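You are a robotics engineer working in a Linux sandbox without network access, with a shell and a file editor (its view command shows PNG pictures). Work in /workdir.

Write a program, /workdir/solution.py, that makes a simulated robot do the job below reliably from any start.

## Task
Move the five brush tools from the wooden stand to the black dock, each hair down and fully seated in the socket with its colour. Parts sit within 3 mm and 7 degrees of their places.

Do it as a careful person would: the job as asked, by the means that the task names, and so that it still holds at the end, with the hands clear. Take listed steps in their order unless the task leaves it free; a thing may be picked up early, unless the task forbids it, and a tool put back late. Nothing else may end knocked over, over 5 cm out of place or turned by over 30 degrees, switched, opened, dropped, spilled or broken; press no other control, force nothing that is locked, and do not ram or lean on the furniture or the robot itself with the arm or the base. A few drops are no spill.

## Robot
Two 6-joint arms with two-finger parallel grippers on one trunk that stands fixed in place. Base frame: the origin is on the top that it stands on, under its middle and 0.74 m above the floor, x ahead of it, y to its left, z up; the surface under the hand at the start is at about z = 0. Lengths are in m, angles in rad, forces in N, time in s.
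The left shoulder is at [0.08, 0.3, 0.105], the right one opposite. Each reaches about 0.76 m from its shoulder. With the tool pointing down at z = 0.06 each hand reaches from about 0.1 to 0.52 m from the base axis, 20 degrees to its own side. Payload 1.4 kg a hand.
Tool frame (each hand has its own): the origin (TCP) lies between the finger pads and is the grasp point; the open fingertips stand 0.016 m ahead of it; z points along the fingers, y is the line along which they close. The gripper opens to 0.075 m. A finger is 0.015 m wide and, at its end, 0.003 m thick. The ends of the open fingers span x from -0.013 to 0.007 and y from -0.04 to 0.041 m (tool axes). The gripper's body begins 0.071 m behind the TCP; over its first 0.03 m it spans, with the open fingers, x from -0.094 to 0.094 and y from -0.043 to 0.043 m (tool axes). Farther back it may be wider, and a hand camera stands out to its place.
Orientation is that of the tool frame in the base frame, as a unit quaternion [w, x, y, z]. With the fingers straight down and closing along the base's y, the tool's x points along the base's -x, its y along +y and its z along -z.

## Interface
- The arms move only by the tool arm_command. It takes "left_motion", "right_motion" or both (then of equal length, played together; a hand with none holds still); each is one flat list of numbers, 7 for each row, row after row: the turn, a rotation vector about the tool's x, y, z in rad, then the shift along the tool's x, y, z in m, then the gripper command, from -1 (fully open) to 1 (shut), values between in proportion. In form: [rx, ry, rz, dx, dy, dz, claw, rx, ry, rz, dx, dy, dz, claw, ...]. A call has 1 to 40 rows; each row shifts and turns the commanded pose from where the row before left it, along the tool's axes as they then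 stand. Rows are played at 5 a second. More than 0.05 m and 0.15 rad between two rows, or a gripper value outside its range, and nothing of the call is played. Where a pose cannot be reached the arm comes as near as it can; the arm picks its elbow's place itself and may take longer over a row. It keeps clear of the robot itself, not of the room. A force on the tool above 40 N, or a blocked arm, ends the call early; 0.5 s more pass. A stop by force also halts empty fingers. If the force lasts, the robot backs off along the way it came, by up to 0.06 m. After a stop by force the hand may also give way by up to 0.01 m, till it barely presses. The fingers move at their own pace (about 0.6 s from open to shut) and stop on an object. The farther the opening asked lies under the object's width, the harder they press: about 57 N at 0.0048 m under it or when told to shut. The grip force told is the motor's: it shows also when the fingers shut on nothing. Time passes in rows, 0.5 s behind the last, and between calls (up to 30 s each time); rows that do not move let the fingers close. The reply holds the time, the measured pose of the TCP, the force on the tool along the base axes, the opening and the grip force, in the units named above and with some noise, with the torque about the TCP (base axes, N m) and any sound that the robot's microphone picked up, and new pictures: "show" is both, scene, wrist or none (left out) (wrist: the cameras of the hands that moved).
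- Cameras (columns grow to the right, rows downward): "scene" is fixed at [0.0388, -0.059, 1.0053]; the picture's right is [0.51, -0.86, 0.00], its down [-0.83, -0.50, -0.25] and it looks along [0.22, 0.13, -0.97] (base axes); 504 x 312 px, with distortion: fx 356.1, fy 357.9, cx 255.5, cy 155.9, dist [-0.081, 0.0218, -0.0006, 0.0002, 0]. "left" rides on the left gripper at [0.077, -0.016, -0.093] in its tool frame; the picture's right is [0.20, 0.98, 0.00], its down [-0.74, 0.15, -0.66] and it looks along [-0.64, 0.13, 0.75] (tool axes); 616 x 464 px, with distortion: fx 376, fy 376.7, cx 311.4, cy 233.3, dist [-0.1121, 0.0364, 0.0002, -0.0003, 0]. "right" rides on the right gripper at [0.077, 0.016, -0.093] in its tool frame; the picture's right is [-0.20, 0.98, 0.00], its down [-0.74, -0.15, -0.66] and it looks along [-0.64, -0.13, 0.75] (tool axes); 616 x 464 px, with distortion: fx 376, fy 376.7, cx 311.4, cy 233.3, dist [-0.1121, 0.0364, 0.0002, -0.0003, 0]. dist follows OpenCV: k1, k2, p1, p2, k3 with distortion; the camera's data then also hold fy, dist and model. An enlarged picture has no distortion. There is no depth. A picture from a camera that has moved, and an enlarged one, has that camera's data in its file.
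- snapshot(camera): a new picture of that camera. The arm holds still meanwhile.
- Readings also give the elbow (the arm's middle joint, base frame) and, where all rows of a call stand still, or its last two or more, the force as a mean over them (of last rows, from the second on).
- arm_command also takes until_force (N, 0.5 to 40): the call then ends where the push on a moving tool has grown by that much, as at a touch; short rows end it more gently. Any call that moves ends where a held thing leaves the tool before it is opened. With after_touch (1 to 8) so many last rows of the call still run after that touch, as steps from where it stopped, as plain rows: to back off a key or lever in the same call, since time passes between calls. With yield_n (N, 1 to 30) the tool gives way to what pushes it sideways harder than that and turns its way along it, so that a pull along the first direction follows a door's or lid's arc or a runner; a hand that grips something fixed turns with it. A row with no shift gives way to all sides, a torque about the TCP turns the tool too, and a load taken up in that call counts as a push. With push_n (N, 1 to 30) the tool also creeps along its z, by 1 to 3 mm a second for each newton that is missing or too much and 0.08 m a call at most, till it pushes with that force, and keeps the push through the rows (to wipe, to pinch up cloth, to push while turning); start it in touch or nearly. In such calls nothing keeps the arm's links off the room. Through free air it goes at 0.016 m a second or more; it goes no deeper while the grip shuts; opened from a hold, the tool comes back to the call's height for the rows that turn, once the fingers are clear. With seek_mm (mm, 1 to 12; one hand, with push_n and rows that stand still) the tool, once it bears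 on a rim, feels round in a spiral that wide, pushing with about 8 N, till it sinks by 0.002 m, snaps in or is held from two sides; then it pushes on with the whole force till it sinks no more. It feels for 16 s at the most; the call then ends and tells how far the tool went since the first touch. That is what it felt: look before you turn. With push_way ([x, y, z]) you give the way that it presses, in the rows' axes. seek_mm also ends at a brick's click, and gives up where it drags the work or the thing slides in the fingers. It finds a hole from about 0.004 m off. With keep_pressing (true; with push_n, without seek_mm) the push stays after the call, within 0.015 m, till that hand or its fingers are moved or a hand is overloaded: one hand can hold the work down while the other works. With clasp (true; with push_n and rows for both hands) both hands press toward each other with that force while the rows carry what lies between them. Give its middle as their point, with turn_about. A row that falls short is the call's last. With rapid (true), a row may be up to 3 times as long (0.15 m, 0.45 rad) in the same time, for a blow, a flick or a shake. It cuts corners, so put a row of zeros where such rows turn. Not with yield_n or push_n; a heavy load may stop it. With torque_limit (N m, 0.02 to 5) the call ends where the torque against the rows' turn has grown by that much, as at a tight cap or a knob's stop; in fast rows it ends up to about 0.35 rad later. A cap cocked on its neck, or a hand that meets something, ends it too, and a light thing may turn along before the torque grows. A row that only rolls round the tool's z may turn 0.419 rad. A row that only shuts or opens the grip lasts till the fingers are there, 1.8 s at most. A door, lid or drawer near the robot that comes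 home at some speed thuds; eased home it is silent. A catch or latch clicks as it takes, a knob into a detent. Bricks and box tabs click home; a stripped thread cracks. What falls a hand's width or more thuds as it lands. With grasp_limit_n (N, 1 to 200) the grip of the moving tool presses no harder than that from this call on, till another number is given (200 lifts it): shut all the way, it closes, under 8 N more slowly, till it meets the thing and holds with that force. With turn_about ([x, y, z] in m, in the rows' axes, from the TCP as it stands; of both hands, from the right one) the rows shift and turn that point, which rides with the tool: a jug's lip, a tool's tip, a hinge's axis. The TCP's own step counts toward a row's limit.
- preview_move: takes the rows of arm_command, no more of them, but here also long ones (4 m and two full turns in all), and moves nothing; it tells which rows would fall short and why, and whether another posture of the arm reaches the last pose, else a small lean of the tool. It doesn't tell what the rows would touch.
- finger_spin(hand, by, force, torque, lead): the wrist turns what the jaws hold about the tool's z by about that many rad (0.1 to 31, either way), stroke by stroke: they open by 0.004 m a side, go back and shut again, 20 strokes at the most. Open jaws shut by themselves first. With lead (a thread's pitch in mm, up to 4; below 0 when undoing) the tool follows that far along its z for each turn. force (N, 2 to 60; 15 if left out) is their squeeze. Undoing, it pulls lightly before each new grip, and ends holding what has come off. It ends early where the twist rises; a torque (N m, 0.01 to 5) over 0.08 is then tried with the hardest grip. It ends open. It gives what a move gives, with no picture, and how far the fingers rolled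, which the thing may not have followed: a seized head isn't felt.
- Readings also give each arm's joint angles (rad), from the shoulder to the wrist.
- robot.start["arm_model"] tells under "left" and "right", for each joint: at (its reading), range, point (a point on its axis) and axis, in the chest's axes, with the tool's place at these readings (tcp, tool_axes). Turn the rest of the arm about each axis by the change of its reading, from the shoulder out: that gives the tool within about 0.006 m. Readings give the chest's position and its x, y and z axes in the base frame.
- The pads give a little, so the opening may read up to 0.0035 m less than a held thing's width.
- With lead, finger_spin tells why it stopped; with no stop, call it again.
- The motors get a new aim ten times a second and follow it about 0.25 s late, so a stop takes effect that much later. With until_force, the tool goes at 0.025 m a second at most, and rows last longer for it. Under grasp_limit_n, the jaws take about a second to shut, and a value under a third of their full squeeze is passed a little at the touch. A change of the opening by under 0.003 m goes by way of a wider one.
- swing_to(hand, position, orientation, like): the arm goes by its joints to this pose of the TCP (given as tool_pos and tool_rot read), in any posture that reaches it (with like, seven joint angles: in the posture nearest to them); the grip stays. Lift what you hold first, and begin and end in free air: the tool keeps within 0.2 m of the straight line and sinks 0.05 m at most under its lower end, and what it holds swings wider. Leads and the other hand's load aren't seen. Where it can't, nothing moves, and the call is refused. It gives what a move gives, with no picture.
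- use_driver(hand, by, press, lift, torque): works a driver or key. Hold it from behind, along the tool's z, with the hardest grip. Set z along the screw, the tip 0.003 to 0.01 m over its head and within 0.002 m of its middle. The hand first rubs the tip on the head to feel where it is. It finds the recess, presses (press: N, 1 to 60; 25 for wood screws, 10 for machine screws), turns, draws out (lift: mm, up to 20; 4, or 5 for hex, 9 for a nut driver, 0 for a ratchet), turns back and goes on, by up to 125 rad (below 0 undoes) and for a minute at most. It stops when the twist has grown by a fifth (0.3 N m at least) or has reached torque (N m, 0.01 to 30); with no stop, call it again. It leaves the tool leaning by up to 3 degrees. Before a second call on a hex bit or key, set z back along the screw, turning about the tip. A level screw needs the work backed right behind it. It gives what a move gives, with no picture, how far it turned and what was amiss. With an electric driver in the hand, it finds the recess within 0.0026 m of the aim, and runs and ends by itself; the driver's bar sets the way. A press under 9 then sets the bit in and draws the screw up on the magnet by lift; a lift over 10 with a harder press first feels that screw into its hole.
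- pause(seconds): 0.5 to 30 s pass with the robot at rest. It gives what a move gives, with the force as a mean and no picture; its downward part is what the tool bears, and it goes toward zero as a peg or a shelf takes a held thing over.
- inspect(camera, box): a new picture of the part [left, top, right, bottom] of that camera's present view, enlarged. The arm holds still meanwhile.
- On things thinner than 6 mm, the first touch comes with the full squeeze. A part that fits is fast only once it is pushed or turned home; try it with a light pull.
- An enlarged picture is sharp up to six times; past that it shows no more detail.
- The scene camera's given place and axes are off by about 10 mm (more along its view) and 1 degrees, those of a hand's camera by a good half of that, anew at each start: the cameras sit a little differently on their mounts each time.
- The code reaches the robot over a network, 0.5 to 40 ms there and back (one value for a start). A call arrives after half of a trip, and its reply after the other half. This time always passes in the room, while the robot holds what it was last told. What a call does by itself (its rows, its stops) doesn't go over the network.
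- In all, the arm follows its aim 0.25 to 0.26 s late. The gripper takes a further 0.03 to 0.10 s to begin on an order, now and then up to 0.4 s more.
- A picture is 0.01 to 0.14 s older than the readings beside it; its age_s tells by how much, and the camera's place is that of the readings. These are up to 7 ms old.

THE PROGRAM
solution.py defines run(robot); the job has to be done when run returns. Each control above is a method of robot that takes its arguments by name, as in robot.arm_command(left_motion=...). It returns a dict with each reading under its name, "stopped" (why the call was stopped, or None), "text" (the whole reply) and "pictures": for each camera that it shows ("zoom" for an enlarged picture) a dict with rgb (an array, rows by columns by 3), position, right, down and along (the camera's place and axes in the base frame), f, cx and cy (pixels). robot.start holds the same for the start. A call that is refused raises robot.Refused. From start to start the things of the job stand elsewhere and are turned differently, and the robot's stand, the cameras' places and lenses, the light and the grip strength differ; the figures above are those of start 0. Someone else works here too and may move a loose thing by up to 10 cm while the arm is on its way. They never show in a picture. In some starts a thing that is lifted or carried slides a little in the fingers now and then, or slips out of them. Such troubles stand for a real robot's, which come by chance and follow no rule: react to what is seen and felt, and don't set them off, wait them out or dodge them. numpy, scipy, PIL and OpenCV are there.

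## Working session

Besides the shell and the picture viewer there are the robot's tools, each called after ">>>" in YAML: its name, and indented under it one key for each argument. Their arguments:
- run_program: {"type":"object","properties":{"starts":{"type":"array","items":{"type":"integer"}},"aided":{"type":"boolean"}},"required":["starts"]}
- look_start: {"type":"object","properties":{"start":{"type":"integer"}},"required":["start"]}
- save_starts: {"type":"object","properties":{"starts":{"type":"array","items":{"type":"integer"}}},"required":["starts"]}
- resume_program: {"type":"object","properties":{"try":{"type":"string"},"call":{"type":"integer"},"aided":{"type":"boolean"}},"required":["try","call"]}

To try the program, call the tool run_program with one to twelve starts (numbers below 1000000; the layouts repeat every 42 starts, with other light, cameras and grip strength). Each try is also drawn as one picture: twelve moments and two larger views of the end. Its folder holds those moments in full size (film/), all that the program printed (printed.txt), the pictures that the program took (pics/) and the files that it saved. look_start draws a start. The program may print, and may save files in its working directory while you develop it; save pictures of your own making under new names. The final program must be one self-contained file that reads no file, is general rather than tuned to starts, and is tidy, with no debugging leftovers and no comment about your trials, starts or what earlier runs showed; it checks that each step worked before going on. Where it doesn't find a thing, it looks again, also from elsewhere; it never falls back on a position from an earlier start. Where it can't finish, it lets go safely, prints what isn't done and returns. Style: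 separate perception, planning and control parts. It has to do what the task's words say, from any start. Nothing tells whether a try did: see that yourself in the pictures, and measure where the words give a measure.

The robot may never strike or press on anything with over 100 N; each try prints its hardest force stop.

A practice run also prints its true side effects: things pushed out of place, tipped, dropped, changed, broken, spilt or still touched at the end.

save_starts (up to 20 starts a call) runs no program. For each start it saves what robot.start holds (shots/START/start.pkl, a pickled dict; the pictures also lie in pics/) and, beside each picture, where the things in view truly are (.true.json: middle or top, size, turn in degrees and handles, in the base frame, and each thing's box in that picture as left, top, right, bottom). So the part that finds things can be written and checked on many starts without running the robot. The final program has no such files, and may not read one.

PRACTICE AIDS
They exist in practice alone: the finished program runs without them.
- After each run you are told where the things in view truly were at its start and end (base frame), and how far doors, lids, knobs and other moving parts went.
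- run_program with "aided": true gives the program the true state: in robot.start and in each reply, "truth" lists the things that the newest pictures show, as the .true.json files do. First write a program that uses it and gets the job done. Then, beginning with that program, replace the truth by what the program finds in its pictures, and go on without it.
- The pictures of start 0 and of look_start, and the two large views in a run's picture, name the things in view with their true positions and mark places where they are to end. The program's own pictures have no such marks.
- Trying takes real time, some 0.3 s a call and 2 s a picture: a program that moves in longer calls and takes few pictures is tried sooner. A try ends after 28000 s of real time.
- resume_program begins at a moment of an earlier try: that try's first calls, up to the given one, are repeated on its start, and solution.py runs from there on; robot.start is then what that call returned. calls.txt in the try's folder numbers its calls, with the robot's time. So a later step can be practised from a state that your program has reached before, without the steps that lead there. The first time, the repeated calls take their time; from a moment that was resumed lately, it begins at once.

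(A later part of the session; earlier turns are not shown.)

View /workdir/runs/037_start535/pics/192_right.png

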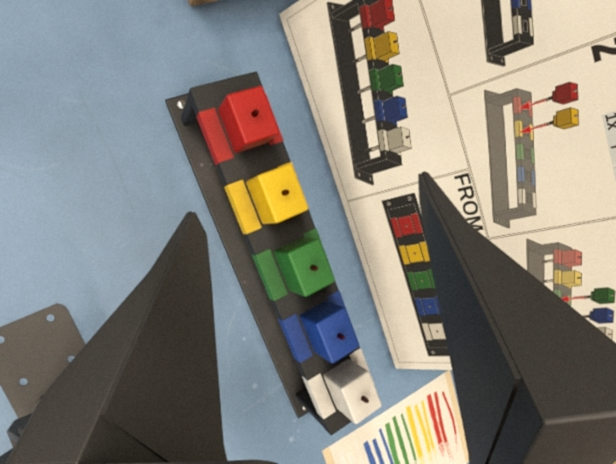

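>>> run_program:
  starts: [1009,1012,1013,1014,1016,1017,1019,1020,1021,1023,1024,1026]

```text
start 1009: the program ran to its end; ended at 228 s after 129 calls; force stops 0; side effects: none; picture: runs/038_start1009/film.png
truly, at the start (base frame, m): yellow brush tool middle [0.28, 0.104, 0.071], turned -45.0 degrees; blue brush tool middle [0.235, -0.018, 0.071], turned -130.0 degrees; red brush tool middle [0.292, 0.03, 0.071], turned 0.0 degrees; white brush tool middle [0.223, 0.056, 0.071], turned -100.0 degrees; leaflet middle [0.553, -0.2, 0.133], turned -86.0 degrees; drying stand middle [0.261, 0.024, 0.041], turned -80.0 degrees
truly, at the end (base frame, m): yellow brush tool middle [0.275, -0.232, 0.071], turned -90.0 degrees; blue brush tool middle [0.275, -0.348, 0.071], turned 90.0 degrees; red brush tool middle [0.275, -0.174, 0.071], turned 89.0 degrees; white brush tool middle [0.275, -0.406, 0.071], turned 90.0 degrees; green brush tool middle [0.275, -0.29, 0.071], turned -90.0 degrees; leaflet middle [0.553, -0.2, 0.133], turned -86.0 degrees
All five brushes are seated in their sockets.

start 1012: the program ran to its end; ended at 256 s after 148 calls; force stops 0; side effects: none; picture: runs/038_start1012/film.png
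truly, at the start (base frame, m): yellow brush tool middle [0.366, 0.325, 0.071], turned -88.0 degrees; blue brush tool middle [0.25, 0.266, 0.071], turned -173.0 degrees; red brush tool middle [0.324, 0.262, 0.071], turned -43.0 degrees; white brush tool middle [0.292, 0.329, 0.071], turned -143.0 degrees; green brush tool middle [0.283, 0.2, 0.071], turned -63.0 degrees; drying stand middle [0.298, 0.28, 0.041], turned -123.0 degrees; leaflet middle [0.574, 0.076, 0.133], turned -95.0 degrees
truly, at the end (base frame, m): yellow brush tool middle [0.275, -0.032, 0.071], turned -91.0 degrees; blue brush tool middle [0.275, -0.148, 0.071], turned 90.0 degrees; red brush tool middle [0.275, 0.026, 0.071], turned -90.0 degrees; white brush tool middle [0.275, -0.206, 0.071], turned 90.0 degrees; green brush tool middle [0.275, -0.09, 0.071], turned -90.0 degrees; drying stand middle [0.298, 0.28, 0.041], turned -123.0 degrees
All five brushes are seated in their sockets.

start 1013: the program ran to its end; ended at 214 s after 115 calls; force stops 0; side effects: none; picture: runs/038_start1013/film.png
truly, at the start (base frame, m): yellow brush tool middle [0.274, 0.139, 0.071], turned -64.0 degrees; blue brush tool middle [0.192, 0.039, 0.071], turned -149.0 degrees; red brush tool middle [0.261, 0.065, 0.071], turned -19.0 degrees; white brush tool middle [0.204, 0.113, 0.071], turned -119.0 degrees; green brush tool middle [0.249, -0.009, 0.071], turned -39.0 degrees; leaflet middle [0.528, -0.055, 0.133], turned -86.0 degrees; drying stand middle [0.23, 0.07, 0.041], turned -99.0 degrees
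truly, at the end (base frame, m): yellow brush tool middle [0.325, -0.232, 0.071], turned -89.0 degrees; blue brush tool middle [0.325, -0.348, 0.071], turned 90.0 degrees; red brush tool middle [0.325, -0.174, 0.071], turned -88.0 degrees; white brush tool middle [0.325, -0.406, 0.071], turned 90.0 degrees; green brush tool middle [0.325, -0.29, 0.071], turned 91.0 degrees; drying stand middle [0.23, 0.07, 0.041], turned -99.0 degrees
All five brushes are seated in their sockets.

start 1014: the program ran to its end; ended at 244 s after 126 calls; force stops 0; side effects: none; picture: runs/038_start1014/film.png
truly, at the start (base frame, m): yellow brush tool middle [0.214, 0.203, 0.071], turned -18.0 degrees; blue brush tool middle [0.23, 0.075, 0.071], turned -103.0 degrees; red brush tool middle [0.259, 0.143, 0.071], turned 27.0 degrees; white brush tool middle [0.185, 0.135, 0.071], turned -73.0 degrees; green brush tool middle [0.304, 0.083, 0.071], turned 7.0 degrees; drying stand middle [0.233, 0.124, 0.041], turned -53.0 degrees; leaflet middle [0.568, -0.048, 0.133], turned -83.0 degrees
truly, at the end (base frame, m): yellow brush tool middle [0.325, -0.132, 0.071], turned -90.0 degrees; blue brush tool middle [0.325, -0.248, 0.071], turned -90.0 degrees; red brush tool middle [0.325, -0.074, 0.071], turned -90.0 degrees; white brush tool middle [0.325, -0.306, 0.071], turned 90.0 degrees; green brush tool middle [0.325, -0.19, 0.071], turned -91.0 degrees; drying stand middle [0.233, 0.124, 0.041], turned -53.0 degrees
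All five brushes are seated in their sockets.

start 1016: the program ran to its end; ended at 218 s after 123 calls; force stops 0; side effects: none; picture: runs/038_start1016/film.png
truly, at the start (base frame, m): yellow brush tool middle [0.272, 0.069, 0.071], turned -92.0 degrees; blue brush tool middle [0.153, 0.018, 0.071], turned -177.0 degrees; red brush tool middle [0.227, 0.009, 0.071], turned -47.0 degrees; white brush tool middle [0.198, 0.078, 0.071], turned -147.0 degrees; green brush tool middle [0.182, -0.051, 0.071], turned -67.0 degrees; leaflet middle [0.542, -0.001, 0.133], turned -92.0 degrees; drying stand middle [0.201, 0.029, 0.041], turned -127.0 degrees
truly, at the end (base frame, m): yellow brush tool middle [0.325, -0.132, 0.071], turned -90.0 degrees; blue brush tool middle [0.325, -0.248, 0.071], turned 90.0 degrees; red brush tool middle [0.325, -0.074, 0.071], turned -90.0 degrees; white brush tool middle [0.325, -0.306, 0.071], turned 90.0 degrees; green brush tool middle [0.325, -0.19, 0.071], turned -90.0 degrees; drying stand middle [0.201, 0.029, 0.041], turned -127.0 degrees
All five brushes are seated in their sockets.

start 1017: the program ran to its end; ended at 231 s after 134 calls; force stops 0; side effects: none; picture: runs/038_start1017/film.png
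truly, at the start (base frame, m): yellow brush tool middle [0.369, 0.14, 0.071], turned -75.0 degrees; blue brush tool middle [0.27, 0.057, 0.071], turned -160.0 degrees; red brush tool middle [0.343, 0.07, 0.071], turned -30.0 degrees; white brush tool middle [0.296, 0.127, 0.071], turned -130.0 degrees; green brush tool middle [0.317, 0.0, 0.071], turned -50.0 degrees; leaflet middle [0.565, -0.203, 0.133], turned -86.0 degrees; drying stand middle [0.313, 0.081, 0.041], turned -110.0 degrees
truly, at the end (base frame, m): yellow brush tool middle [0.325, -0.232, 0.071], turned -90.0 degrees; blue brush tool middle [0.325, -0.348, 0.071], turned 89.0 degrees; red brush tool middle [0.325, -0.174, 0.071], turned -90.0 degrees; white brush tool middle [0.325, -0.406, 0.071], turned 90.0 degrees; green brush tool middle [0.325, -0.29, 0.071], turned 90.0 degrees; drying stand middle [0.313, 0.081, 0.041], turned -110.0 degrees
All five brushes are seated in their sockets.

start 1019: the program ran to its end; ended at 225 s after 125 calls; force stops 0; side effects: none; picture: runs/038_start1019/film.png
truly, at the start (base frame, m): yellow brush tool middle [0.273, 0.201, 0.071], turned -45.0 degrees; blue brush tool middle [0.23, 0.079, 0.071], turned -130.0 degrees; red brush tool middle [0.286, 0.128, 0.071], turned 0.0 degrees; white brush tool middle [0.216, 0.153, 0.071], turned -100.0 degrees; green brush tool middle [0.3, 0.054, 0.071], turned -20.0 degrees; leaflet middle [0.584, -0.23, 0.133], turned -89.0 degrees; drying stand middle [0.255, 0.122, 0.041], turned -80.0 degrees
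truly, at the end (base frame, m): yellow brush tool middle [0.275, -0.182, 0.071], turned -90.0 degrees; blue brush tool middle [0.275, -0.298, 0.071], turned 90.0 degrees; red brush tool middle [0.275, -0.124, 0.071], turned -90.0 degrees; white brush tool middle [0.275, -0.356, 0.071], turned 90.0 degrees; green brush tool middle [0.275, -0.24, 0.071], turned -89.0 degrees; drying stand middle [0.255, 0.122, 0.041], turned -80.0 degrees
All five brushes are seated in their sockets.

start 1020: the program ran to its end; ended at 266 s after 151 calls; force stops 0; side effects: none; picture: runs/038_start1020/film.png
truly, at the start (base frame, m): yellow brush tool middle [0.414, 0.203, 0.071], turned -62.0 degrees; blue brush tool middle [0.336, 0.099, 0.071], turned -147.0 degrees; red brush tool middle [0.404, 0.129, 0.071], turned -17.0 degrees; white brush tool middle [0.345, 0.174, 0.071], turned -117.0 degrees; green brush tool middle [0.395, 0.054, 0.071], turned -37.0 degrees; drying stand middle [0.373, 0.133, 0.041], turned -97.0 degrees; leaflet middle [0.633, -0.021, 0.133], turned -69.0 degrees
truly, at the end (base frame, m): yellow brush tool middle [0.325, -0.132, 0.071], turned -89.0 degrees; blue brush tool middle [0.325, -0.248, 0.071], turned -90.0 degrees; red brush tool middle [0.325, -0.074, 0.071], turned -90.0 degrees; white brush tool middle [0.325, -0.306, 0.071], turned 90.0 degrees; green brush tool middle [0.325, -0.19, 0.071], turned -90.0 degrees; drying stand middle [0.373, 0.133, 0.041], turned -97.0 degrees
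All five brushes are seated in their sockets.

start 1021: the program ran to its end; ended at 217 s after 121 calls; force stops 0; side effects: none; picture: runs/038_start1021/film.png
truly, at the start (base frame, m): yellow brush tool middle [0.224, 0.111, 0.071], turned -65.0 degrees; blue brush tool middle [0.142, 0.011, 0.071], turned -150.0 degrees; red brush tool middle [0.212, 0.037, 0.071], turned -20.0 degrees; white brush tool middle [0.155, 0.085, 0.071], turned -120.0 degrees; green brush tool middle [0.199, -0.037, 0.071], turned -40.0 degrees; leaflet middle [0.583, -0.114, 0.133], turned -73.0 degrees; drying stand middle [0.18, 0.042, 0.041], turned -100.0 degrees
truly, at the end (base frame, m): yellow brush tool middle [0.275, -0.182, 0.071], turned -90.0 degrees; blue brush tool middle [0.275, -0.298, 0.071], turned 90.0 degrees; red brush tool middle [0.275, -0.124, 0.071], turned -90.0 degrees; white brush tool middle [0.275, -0.356, 0.071], turned 90.0 degrees; green brush tool middle [0.275, -0.24, 0.071], turned -89.0 degrees; drying stand middle [0.18, 0.042, 0.041], turned -100.0 degrees
All five brushes are seated in their sockets.

start 1023: the program ran to its end; ended at 284 s after 153 calls; force stops 0; side effects: none; picture: runs/038_start1023/film.png
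truly, at the start (base frame, m): yellow brush tool middle [0.236, 0.264, 0.071], turned -51.0 degrees; blue brush tool middle [0.18, 0.148, 0.071], turned -136.0 degrees; red brush tool middle [0.241, 0.189, 0.071], turned -6.0 degrees; white brush tool middle [0.175, 0.223, 0.071], turned -106.0 degrees; green brush tool middle [0.246, 0.115, 0.071], turned -26.0 degrees; drying stand middle [0.209, 0.187, 0.041], turned -86.0 degrees; leaflet middle [0.599, 0.021, 0.133], turned -95.0 degrees
truly, at the end (base frame, m): yellow brush tool middle [0.275, -0.082, 0.071], turned -90.0 degrees; blue brush tool middle [0.275, -0.198, 0.071], turned -90.0 degrees; red brush tool middle [0.275, -0.024, 0.071], turned -91.0 degrees; white brush tool middle [0.275, -0.256, 0.071], turned -90.0 degrees; green brush tool middle [0.275, -0.14, 0.071], turned -90.0 degrees; drying stand middle [0.209, 0.187, 0.041], turned -86.0 degrees
All five brushes are seated in their sockets.

start 1024: the program ran to its end; ended at 225 s after 136 calls; force stops 0; side effects: none; picture: runs/038_start1024/film.png
truly, at the start (base frame, m): yellow brush tool middle [0.388, 0.306, 0.071], turned -58.0 degrees; blue brush tool middle [0.319, 0.196, 0.071], turned -143.0 degrees; red brush tool middle [0.385, 0.231, 0.071], turned -13.0 degrees; white brush tool middle [0.322, 0.271, 0.071], turned -113.0 degrees; green brush tool middle [0.381, 0.156, 0.071], turned -33.0 degrees; drying stand middle [0.353, 0.232, 0.041], turned -93.0 degrees; leaflet middle [0.589, 0.065, 0.133], turned -103.0 degrees
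truly, at the end (base frame, m): yellow brush tool middle [0.275, -0.032, 0.071], turned -90.0 degrees; blue brush tool middle [0.275, -0.148, 0.071], turned 90.0 degrees; red brush tool middle [0.275, 0.026, 0.071], turned -90.0 degrees; white brush tool middle [0.275, -0.206, 0.071], turned 90.0 degrees; green brush tool middle [0.275, -0.09, 0.071], turned -90.0 degrees; drying stand middle [0.353, 0.232, 0.041], turned -93.0 degrees
All five brushes are seated in their sockets.

start 1026: the program ran to its end; ended at 208 s after 117 calls; force stops 0; side effects: none; picture: runs/038_start1026/film.png
truly, at the start (base frame, m): yellow brush tool middle [0.302, 0.123, 0.071], turned -73.0 degrees; blue brush tool middle [0.207, 0.036, 0.071], turned -158.0 degrees; red brush tool middle [0.279, 0.052, 0.071], turned -28.0 degrees; white brush tool middle [0.23, 0.107, 0.071], turned -128.0 degrees; green brush tool middle [0.256, -0.02, 0.071], turned -48.0 degrees; leaflet middle [0.597, -0.26, 0.133], turned -88.0 degrees; drying stand middle [0.249, 0.062, 0.041], turned -108.0 degrees
truly, at the end (base frame, m): yellow brush tool middle [0.325, -0.232, 0.071], turned -89.0 degrees; blue brush tool middle [0.325, -0.348, 0.071], turned 90.0 degrees; red brush tool middle [0.325, -0.174, 0.071], turned -90.0 degrees; white brush tool middle [0.325, -0.406, 0.071], turned 90.0 degrees; green brush tool middle [0.325, -0.29, 0.071], turned -90.0 degrees; drying stand middle [0.249, 0.062, 0.041], turned -108.0 degrees
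All five brushes are seated in their sockets.
```

```bash
cd /workdir && cmp solution.py tmp/solution_037.py && echo same && wc -l solution.py && cat runs/037_*/printed.txt runs/038_*/printed.txt | sort | uniq -c
```

```text
same
2112 solution.py
     24 All five brushes are seated in their sockets.
```

>>> run_program:
  starts: [2018,2035,2036,2038,2039,2041,2042,2043,2045,2046,2048,2049]

```text
start 2018: the program ran to its end; ended at 488 s after 236 calls; force stops 0; side effects: none; picture: runs/039_start2018/film.png
truly, at the start (base frame, m): yellow brush tool middle [0.419, 0.221, 0.071], turned -75.0 degrees; blue brush tool middle [0.321, 0.137, 0.071], turned -160.0 degrees; red brush tool middle [0.394, 0.151, 0.071], turned -30.0 degrees; white brush tool middle [0.347, 0.208, 0.071], turned -130.0 degrees; green brush tool middle [0.369, 0.08, 0.071], turned -50.0 degrees; drying stand middle [0.364, 0.161, 0.041], turned -110.0 degrees; leaflet middle [0.641, -0.069, 0.133], turned -85.0 degrees
truly, at the end (base frame, m): yellow brush tool middle [0.325, -0.132, 0.071], turned -90.0 degrees; blue brush tool middle [0.325, -0.248, 0.071], turned -90.0 degrees; red brush tool middle [0.325, -0.074, 0.071], turned -90.0 degrees; white brush tool middle [0.325, -0.306, 0.071], turned 90.0 degrees; green brush tool middle [0.325, -0.19, 0.071], turned 89.0 degrees; drying stand middle [0.364, 0.161, 0.041], turned -110.0 degrees
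Trying again: the green brush has slipped out of the fingers
Trying again: the blue brush has slipped out of the fingers
All five brushes are seated in their sockets.

start 2035: the program ran to its end; ended at 681 s after 288 calls; force stops 0; side effects: none; picture: runs/039_start2035/film.png
truly, at the start (base frame, m): yellow brush tool middle [0.187, 0.181, 0.071], turned -28.0 degrees; blue brush tool middle [0.181, 0.052, 0.071], turned -113.0 degrees; red brush tool middle [0.221, 0.114, 0.071], turned 17.0 degrees; white brush tool middle [0.147, 0.119, 0.071], turned -83.0 degrees; green brush tool middle [0.255, 0.047, 0.071], turned -3.0 degrees; leaflet middle [0.515, -0.18, 0.133], turned -92.0 degrees; drying stand middle [0.193, 0.1, 0.041], turned -63.0 degrees
truly, at the end (base frame, m): yellow brush tool middle [0.275, -0.182, 0.071], turned -90.0 degrees; blue brush tool middle [0.275, -0.298, 0.071], turned 90.0 degrees; red brush tool middle [0.275, -0.124, 0.071], turned 90.0 degrees; white brush tool middle [0.275, -0.356, 0.071], turned -90.0 degrees; green brush tool middle [0.275, -0.24, 0.071], turned -90.0 degrees; drying stand middle [0.193, 0.1, 0.041], turned -63.0 degrees; leaflet middle [0.515, -0.18, 0.133], turned -92.0 degrees
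Trying again: the blue brush has slipped out of the fingers
Trying again: the arm cannot go that way
Trying again: the blue brush has slipped out of the fingers
Trying again: the stand is not where it was
Trying again: the stand is not where it was
All five brushes are seated in their sockets.

start 2036: the program ran to its end; ended at 250 s after 165 calls; force stops 0; side effects: none; picture: runs/039_start2036/film.png
truly, at the start (base frame, m): yellow brush tool middle [0.369, 0.222, 0.071], turned -37.0 degrees; blue brush tool middle [0.342, 0.096, 0.071], turned -122.0 degrees; red brush tool middle [0.392, 0.151, 0.071], turned 8.0 degrees; white brush tool middle [0.319, 0.167, 0.071], turned -92.0 degrees; green brush tool middle [0.414, 0.079, 0.071], turned -12.0 degrees; drying stand middle [0.361, 0.141, 0.041], turned -72.0 degrees; leaflet middle [0.613, -0.084, 0.133], turned -85.0 degrees
truly, at the end (base frame, m): yellow brush tool middle [0.325, -0.132, 0.071], turned -91.0 degrees; blue brush tool middle [0.325, -0.248, 0.071], turned -90.0 degrees; red brush tool middle [0.325, -0.074, 0.071], turned -90.0 degrees; white brush tool middle [0.325, -0.306, 0.071], turned -90.0 degrees; green brush tool middle [0.325, -0.19, 0.071], turned -90.0 degrees; drying stand middle [0.361, 0.141, 0.041], turned -72.0 degrees
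All five brushes are seated in their sockets.

start 2038: the program ran to its end; ended at 333 s after 185 calls; force stops 0; side effects: none; picture: runs/039_start2038/film.png
truly, at the start (base frame, m): yellow brush tool middle [0.376, 0.252, 0.071], turned -78.0 degrees; blue brush tool middle [0.273, 0.174, 0.071], turned -163.0 degrees; red brush tool middle [0.347, 0.184, 0.071], turned -33.0 degrees; white brush tool middle [0.303, 0.243, 0.071], turned -133.0 degrees; green brush tool middle [0.317, 0.115, 0.071], turned -53.0 degrees; drying stand middle [0.317, 0.196, 0.041], turned -113.0 degrees; leaflet middle [0.558, -0.161, 0.133], turned -93.0 degrees
truly, at the end (base frame, m): yellow brush tool middle [0.325, -0.132, 0.071], turned 90.0 degrees; blue brush tool middle [0.325, -0.248, 0.071], turned 90.0 degrees; red brush tool middle [0.325, -0.074, 0.071], turned -90.0 degrees; white brush tool middle [0.325, -0.306, 0.071], turned -90.0 degrees; green brush tool middle [0.325, -0.19, 0.071], turned -90.0 degrees; drying stand middle [0.317, 0.196, 0.041], turned -113.0 degrees
Trying again: the dock is out of reach
All five brushes are seated in their sockets.

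start 2039: the program ran to its end; ended at 220 s after 136 calls; force stops 0; side effects: none; picture: runs/039_start2039/film.png
truly, at the start (base frame, m): yellow brush tool middle [0.254, 0.146, 0.071], turned -25.0 degrees; blue brush tool middle [0.254, 0.017, 0.071], turned -110.0 degrees; red brush tool middle [0.291, 0.081, 0.071], turned 20.0 degrees; white brush tool middle [0.217, 0.082, 0.071], turned -80.0 degrees; green brush tool middle [0.328, 0.016, 0.071], turned 0.0 degrees; leaflet middle [0.659, -0.18, 0.133], turned -76.0 degrees; drying stand middle [0.263, 0.065, 0.041], turned -60.0 degrees
truly, at the end (base frame, m): yellow brush tool middle [0.325, -0.232, 0.071], turned -90.0 degrees; blue brush tool middle [0.325, -0.348, 0.071], turned 90.0 degrees; red brush tool middle [0.325, -0.174, 0.071], turned 90.0 degrees; white brush tool middle [0.325, -0.406, 0.071], turned 90.0 degrees; green brush tool middle [0.325, -0.29, 0.071], turned 89.0 degrees; drying stand middle [0.263, 0.065, 0.041], turned -60.0 degrees
All five brushes are seated in their sockets.

start 2041: the program ran to its end; ended at 259 s after 144 calls; force stops 0; side effects: none; picture: runs/039_start2041/film.png
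truly, at the start (base frame, m): yellow brush tool middle [0.398, 0.177, 0.071], turned -65.0 degrees; blue brush tool middle [0.316, 0.078, 0.071], turned -150.0 degrees; red brush tool middle [0.385, 0.103, 0.071], turned -20.0 degrees; white brush tool middle [0.329, 0.151, 0.071], turned -120.0 degrees; green brush tool middle [0.372, 0.029, 0.071], turned -40.0 degrees; drying stand middle [0.354, 0.109, 0.041], turned -100.0 degrees; leaflet middle [0.607, -0.105, 0.133], turned -75.0 degrees
truly, at the end (base frame, m): yellow brush tool middle [0.275, -0.132, 0.071], turned -90.0 degrees; blue brush tool middle [0.275, -0.248, 0.071], turned -90.0 degrees; red brush tool middle [0.275, -0.074, 0.071], turned -90.0 degrees; white brush tool middle [0.275, -0.306, 0.071], turned 90.0 degrees; green brush tool middle [0.275, -0.19, 0.071], turned -90.0 degrees; drying stand middle [0.354, 0.109, 0.041], turned -100.0 degrees
All five brushes are seated in their sockets.

start 2042: the program ran to its end; ended at 217 s after 126 calls; force stops 0; side effects: none; picture: runs/039_start2042/film.png
truly, at the start (base frame, m): yellow brush tool middle [0.249, 0.142, 0.071], turned -66.0 degrees; blue brush tool middle [0.165, 0.044, 0.071], turned -151.0 degrees; red brush tool middle [0.235, 0.068, 0.071], turned -21.0 degrees; white brush tool middle [0.179, 0.118, 0.071], turned -121.0 degrees; green brush tool middle [0.22, -0.005, 0.071], turned -41.0 degrees; leaflet middle [0.551, -0.144, 0.133], turned -70.0 degrees; drying stand middle [0.203, 0.075, 0.041], turned -101.0 degrees
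truly, at the end (base frame, m): yellow brush tool middle [0.325, -0.132, 0.071], turned -90.0 degrees; blue brush tool middle [0.325, -0.248, 0.071], turned 90.0 degrees; red brush tool middle [0.325, -0.074, 0.071], turned -89.0 degrees; white brush tool middle [0.325, -0.306, 0.071], turned 90.0 degrees; green brush tool middle [0.325, -0.19, 0.071], turned -90.0 degrees; drying stand middle [0.203, 0.075, 0.041], turned -101.0 degrees
All five brushes are seated in their sockets.

start 2043: the program ran to its end; ended at 253 s after 151 calls; force stops 0; side effects: none; picture: runs/039_start2043/film.png
truly, at the start (base frame, m): yellow brush tool middle [0.365, 0.209, 0.071], turned -26.0 degrees; blue brush tool middle [0.364, 0.08, 0.071], turned -111.0 degrees; red brush tool middle [0.402, 0.144, 0.071], turned 19.0 degrees; white brush tool middle [0.328, 0.145, 0.071], turned -81.0 degrees; green brush tool middle [0.438, 0.078, 0.071], turned -1.0 degrees; drying stand middle [0.374, 0.128, 0.041], turned -61.0 degrees; leaflet middle [0.658, -0.08, 0.133], turned -85.0 degrees
truly, at the end (base frame, m): yellow brush tool middle [0.325, -0.132, 0.071], turned -90.0 degrees; blue brush tool middle [0.325, -0.248, 0.071], turned -89.0 degrees; red brush tool middle [0.325, -0.074, 0.071], turned -90.0 degrees; white brush tool middle [0.325, -0.306, 0.071], turned -90.0 degrees; green brush tool middle [0.325, -0.19, 0.071], turned -90.0 degrees; drying stand middle [0.374, 0.128, 0.041], turned -61.0 degrees
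All five brushes are seated in their sockets.

start 2045: the program ran to its end; ended at 248 s after 145 calls; force stops 0; side effects: none; picture: runs/039_start2045/film.png
truly, at the start (base frame, m): yellow brush tool middle [0.392, 0.233, 0.071], turned -63.0 degrees; blue brush tool middle [0.313, 0.131, 0.071], turned -148.0 degrees; red brush tool middle [0.382, 0.159, 0.071], turned -18.0 degrees; white brush tool middle [0.324, 0.205, 0.071], turned -118.0 degrees; green brush tool middle [0.371, 0.085, 0.071], turned -38.0 degrees; drying stand middle [0.35, 0.163, 0.041], turned -98.0 degrees; leaflet middle [0.571, -0.028, 0.133], turned -92.0 degrees
truly, at the end (base frame, m): yellow brush tool middle [0.275, -0.132, 0.071], turned -91.0 degrees; blue brush tool middle [0.275, -0.248, 0.071], turned -90.0 degrees; red brush tool middle [0.275, -0.074, 0.071], turned -90.0 degrees; white brush tool middle [0.275, -0.306, 0.071], turned 90.0 degrees; green brush tool middle [0.275, -0.19, 0.071], turned -90.0 degrees; drying stand middle [0.35, 0.163, 0.041], turned -98.0 degrees
All five brushes are seated in their sockets.

start 2046: the program ran to its end; ended at 257 s after 153 calls; force stops 0; side effects: none; picture: runs/039_start2046/film.png
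truly, at the start (base frame, m): yellow brush tool middle [0.409, 0.243, 0.071], turned -79.0 degrees; blue brush tool middle [0.305, 0.167, 0.071], turned -164.0 degrees; red brush tool middle [0.378, 0.175, 0.071], turned -34.0 degrees; white brush tool middle [0.335, 0.235, 0.071], turned -134.0 degrees; green brush tool middle [0.348, 0.106, 0.071], turned -54.0 degrees; drying stand middle [0.349, 0.188, 0.041], turned -114.0 degrees; leaflet middle [0.638, -0.174, 0.133], turned -89.0 degrees
truly, at the end (base frame, m): yellow brush tool middle [0.325, -0.132, 0.071], turned -90.0 degrees; blue brush tool middle [0.325, -0.248, 0.071], turned 90.0 degrees; red brush tool middle [0.325, -0.074, 0.071], turned -90.0 degrees; white brush tool middle [0.325, -0.306, 0.071], turned 90.0 degrees; green brush tool middle [0.325, -0.19, 0.071], turned -89.0 degrees; drying stand middle [0.349, 0.188, 0.041], turned -114.0 degrees
All five brushes are seated in their sockets.

start 2048: the program ran to its end; ended at 231 s after 133 calls; force stops 0; side effects: none; picture: runs/039_start2048/film.png
truly, at the start (base frame, m): yellow brush tool middle [0.203, 0.174, 0.071], turned -32.0 degrees; blue brush tool middle [0.189, 0.046, 0.071], turned -117.0 degrees; red brush tool middle [0.233, 0.105, 0.071], turned 13.0 degrees; white brush tool middle [0.159, 0.115, 0.071], turned -87.0 degrees; green brush tool middle [0.263, 0.036, 0.071], turned -7.0 degrees; leaflet middle [0.464, -0.185, 0.133], turned -77.0 degrees; drying stand middle [0.204, 0.093, 0.041], turned -67.0 degrees
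truly, at the end (base frame, m): yellow brush tool middle [0.275, -0.182, 0.071], turned -90.0 degrees; blue brush tool middle [0.275, -0.298, 0.071], turned 90.0 degrees; red brush tool middle [0.275, -0.124, 0.071], turned 90.0 degrees; white brush tool middle [0.275, -0.356, 0.071], turned 90.0 degrees; green brush tool middle [0.275, -0.24, 0.071], turned 90.0 degrees; leaflet middle [0.464, -0.185, 0.133], turned -77.0 degrees; drying stand middle [0.204, 0.093, 0.041], turned -67.0 degrees
All five brushes are seated in their sockets.

start 2049: the program ran to its end; ended at 203 s after 126 calls; force stops 0; side effects: none; picture: runs/039_start2049/film.png
truly, at the start (base frame, m): yellow brush tool middle [0.285, 0.063, 0.071], turned -94.0 degrees; blue brush tool middle [0.164, 0.015, 0.071], turned -179.0 degrees; red brush tool middle [0.238, 0.005, 0.071], turned -49.0 degrees; white brush tool middle [0.211, 0.074, 0.071], turned -149.0 degrees; green brush tool middle [0.191, -0.054, 0.071], turned -69.0 degrees; leaflet middle [0.648, -0.229, 0.133], turned -106.0 degrees; drying stand middle [0.213, 0.025, 0.041], turned -129.0 degrees
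truly, at the end (base frame, m): yellow brush tool middle [0.325, -0.182, 0.071], turned -90.0 degrees; blue brush tool middle [0.325, -0.298, 0.071], turned 90.0 degrees; red brush tool middle [0.325, -0.124, 0.071], turned -90.0 degrees; white brush tool middle [0.325, -0.356, 0.071], turned 90.0 degrees; green brush tool middle [0.325, -0.24, 0.071], turned -90.0 degrees; drying stand middle [0.213, 0.025, 0.041], turned -129.0 degrees
All five brushes are seated in their sockets.
```

View /workdir/runs/039_start2035/film.png

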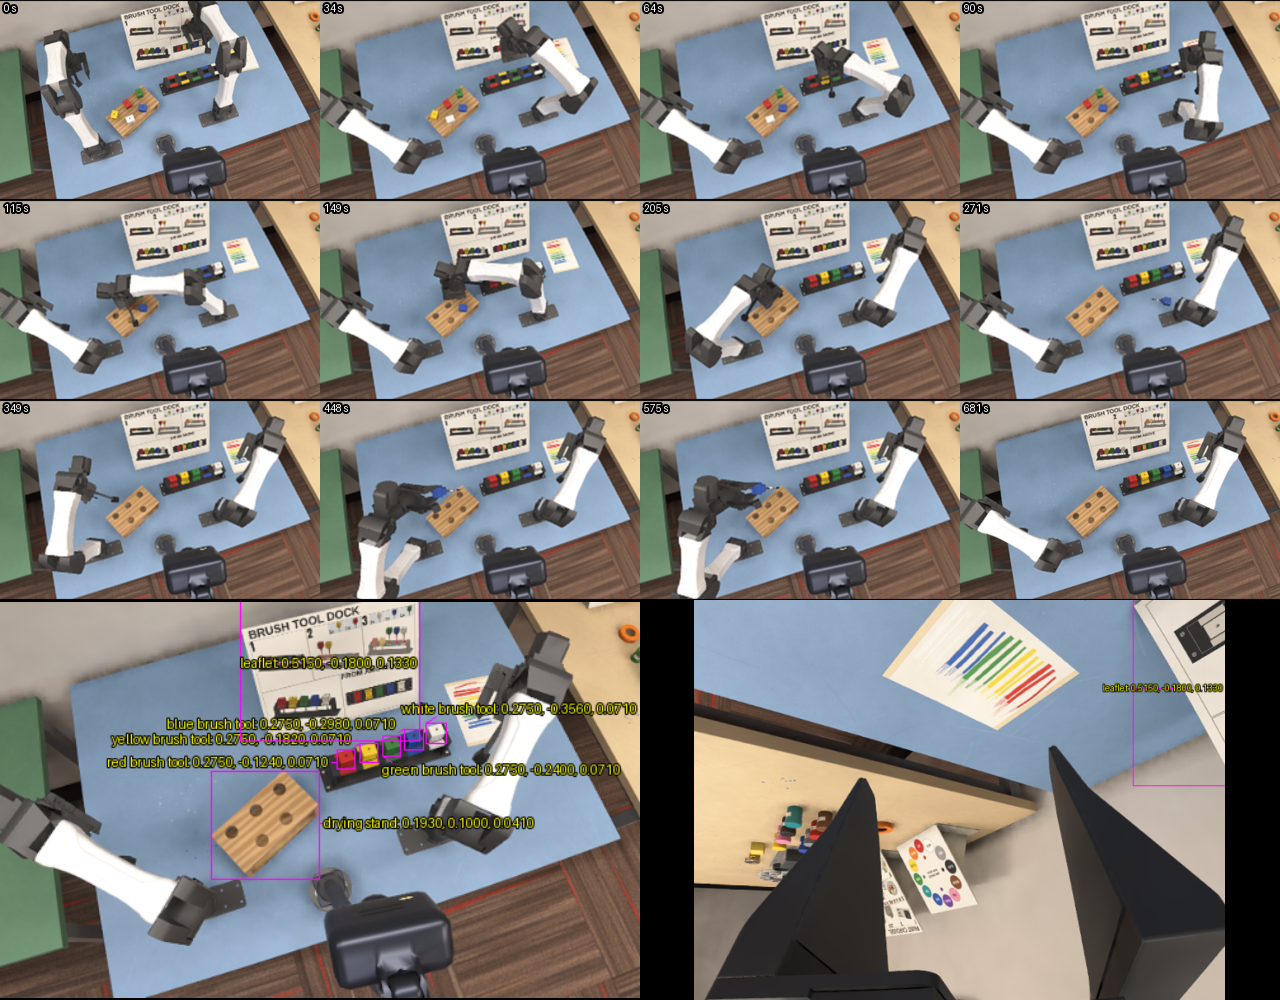

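```bash
cd /workdir && cmp solution.py tmp/solution_037.py && echo same; ls runs/039_start2035; head -5 runs/039_start2035/calls.txt; ls runs/039_start2035/pics | grep png | tr '\n' ' '
```

```text
same
calls.txt
film
film.png
pics
printed.txt
solution.py
1 3.2 s arm_command
2 7.4 s arm_command
3 7.4 s snapshot
4 10.8 s arm_command
5 10.8 s snapshot
000_left.png 000_right.png 000_scene.png 004_left.png 006_left.png 011_right.png 013_right.png 017_right.png 019_right.png 022_right.png 025_right.png 033_right.png 037_right.png 046_right.png 049_right.png 052_right.png 060_right.png 064_right.png 073_right.png 076_right.png 079_right.png 088_right.png 091_right.png 098_right.png 101_right.png 104_right.png 113_right.png 117_right.png 125_right.png 129_left.png 132_left.png 138_left.png 142_left.png 150_left.png 154_right.png 157_right.png 167_left.png 171_left.png 173_left.png 177_right.png 179_right.png 182_right.png 184_right.png 186_right.png 193_left.png 195_left.png 210_left.png 213_left.png 217_left.png 222_left.png 225_left.png 235_left.png 241_left.png 244_left.png 248_left.png 251_right.png 254_left.png 257_left.png 259_left.png 264_left.png 266_left.png 273_left.png 276_left.png 281_left.png 284_left.png 288_left.png 291_left.png 294_left.png 301_left.png 304_right.png 307_right.png 314_right.png 318_right.png 326_right.png 328_right.png 330_right.png 
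```

```bash
cd /workdir && python - <<'EOF'
import cv2,numpy as np
ns="213_left 217_left 222_left 225_left 235_left 241_left 244_left 248_left 254_left 257_left 259_left 264_left 266_left 273_left 276_left 281_left 284_left 288_left 291_left 294_left".split()
ims=[]
for n in ns:
    im=cv2.resize(cv2.imread(f'runs/039_start2035/pics/{n}.png'),(308,232),interpolation=cv2.INTER_AREA);cv2.putText(im,n,(4,16),0,0.55,(0,255,255),2);ims.append(im)
cv2.imwrite('tmp/s2035.png',np.vstack([np.hstack(ims[i:i+5]) for i in range(0,20,5)]))
EOF
```

```text
(no output)
```

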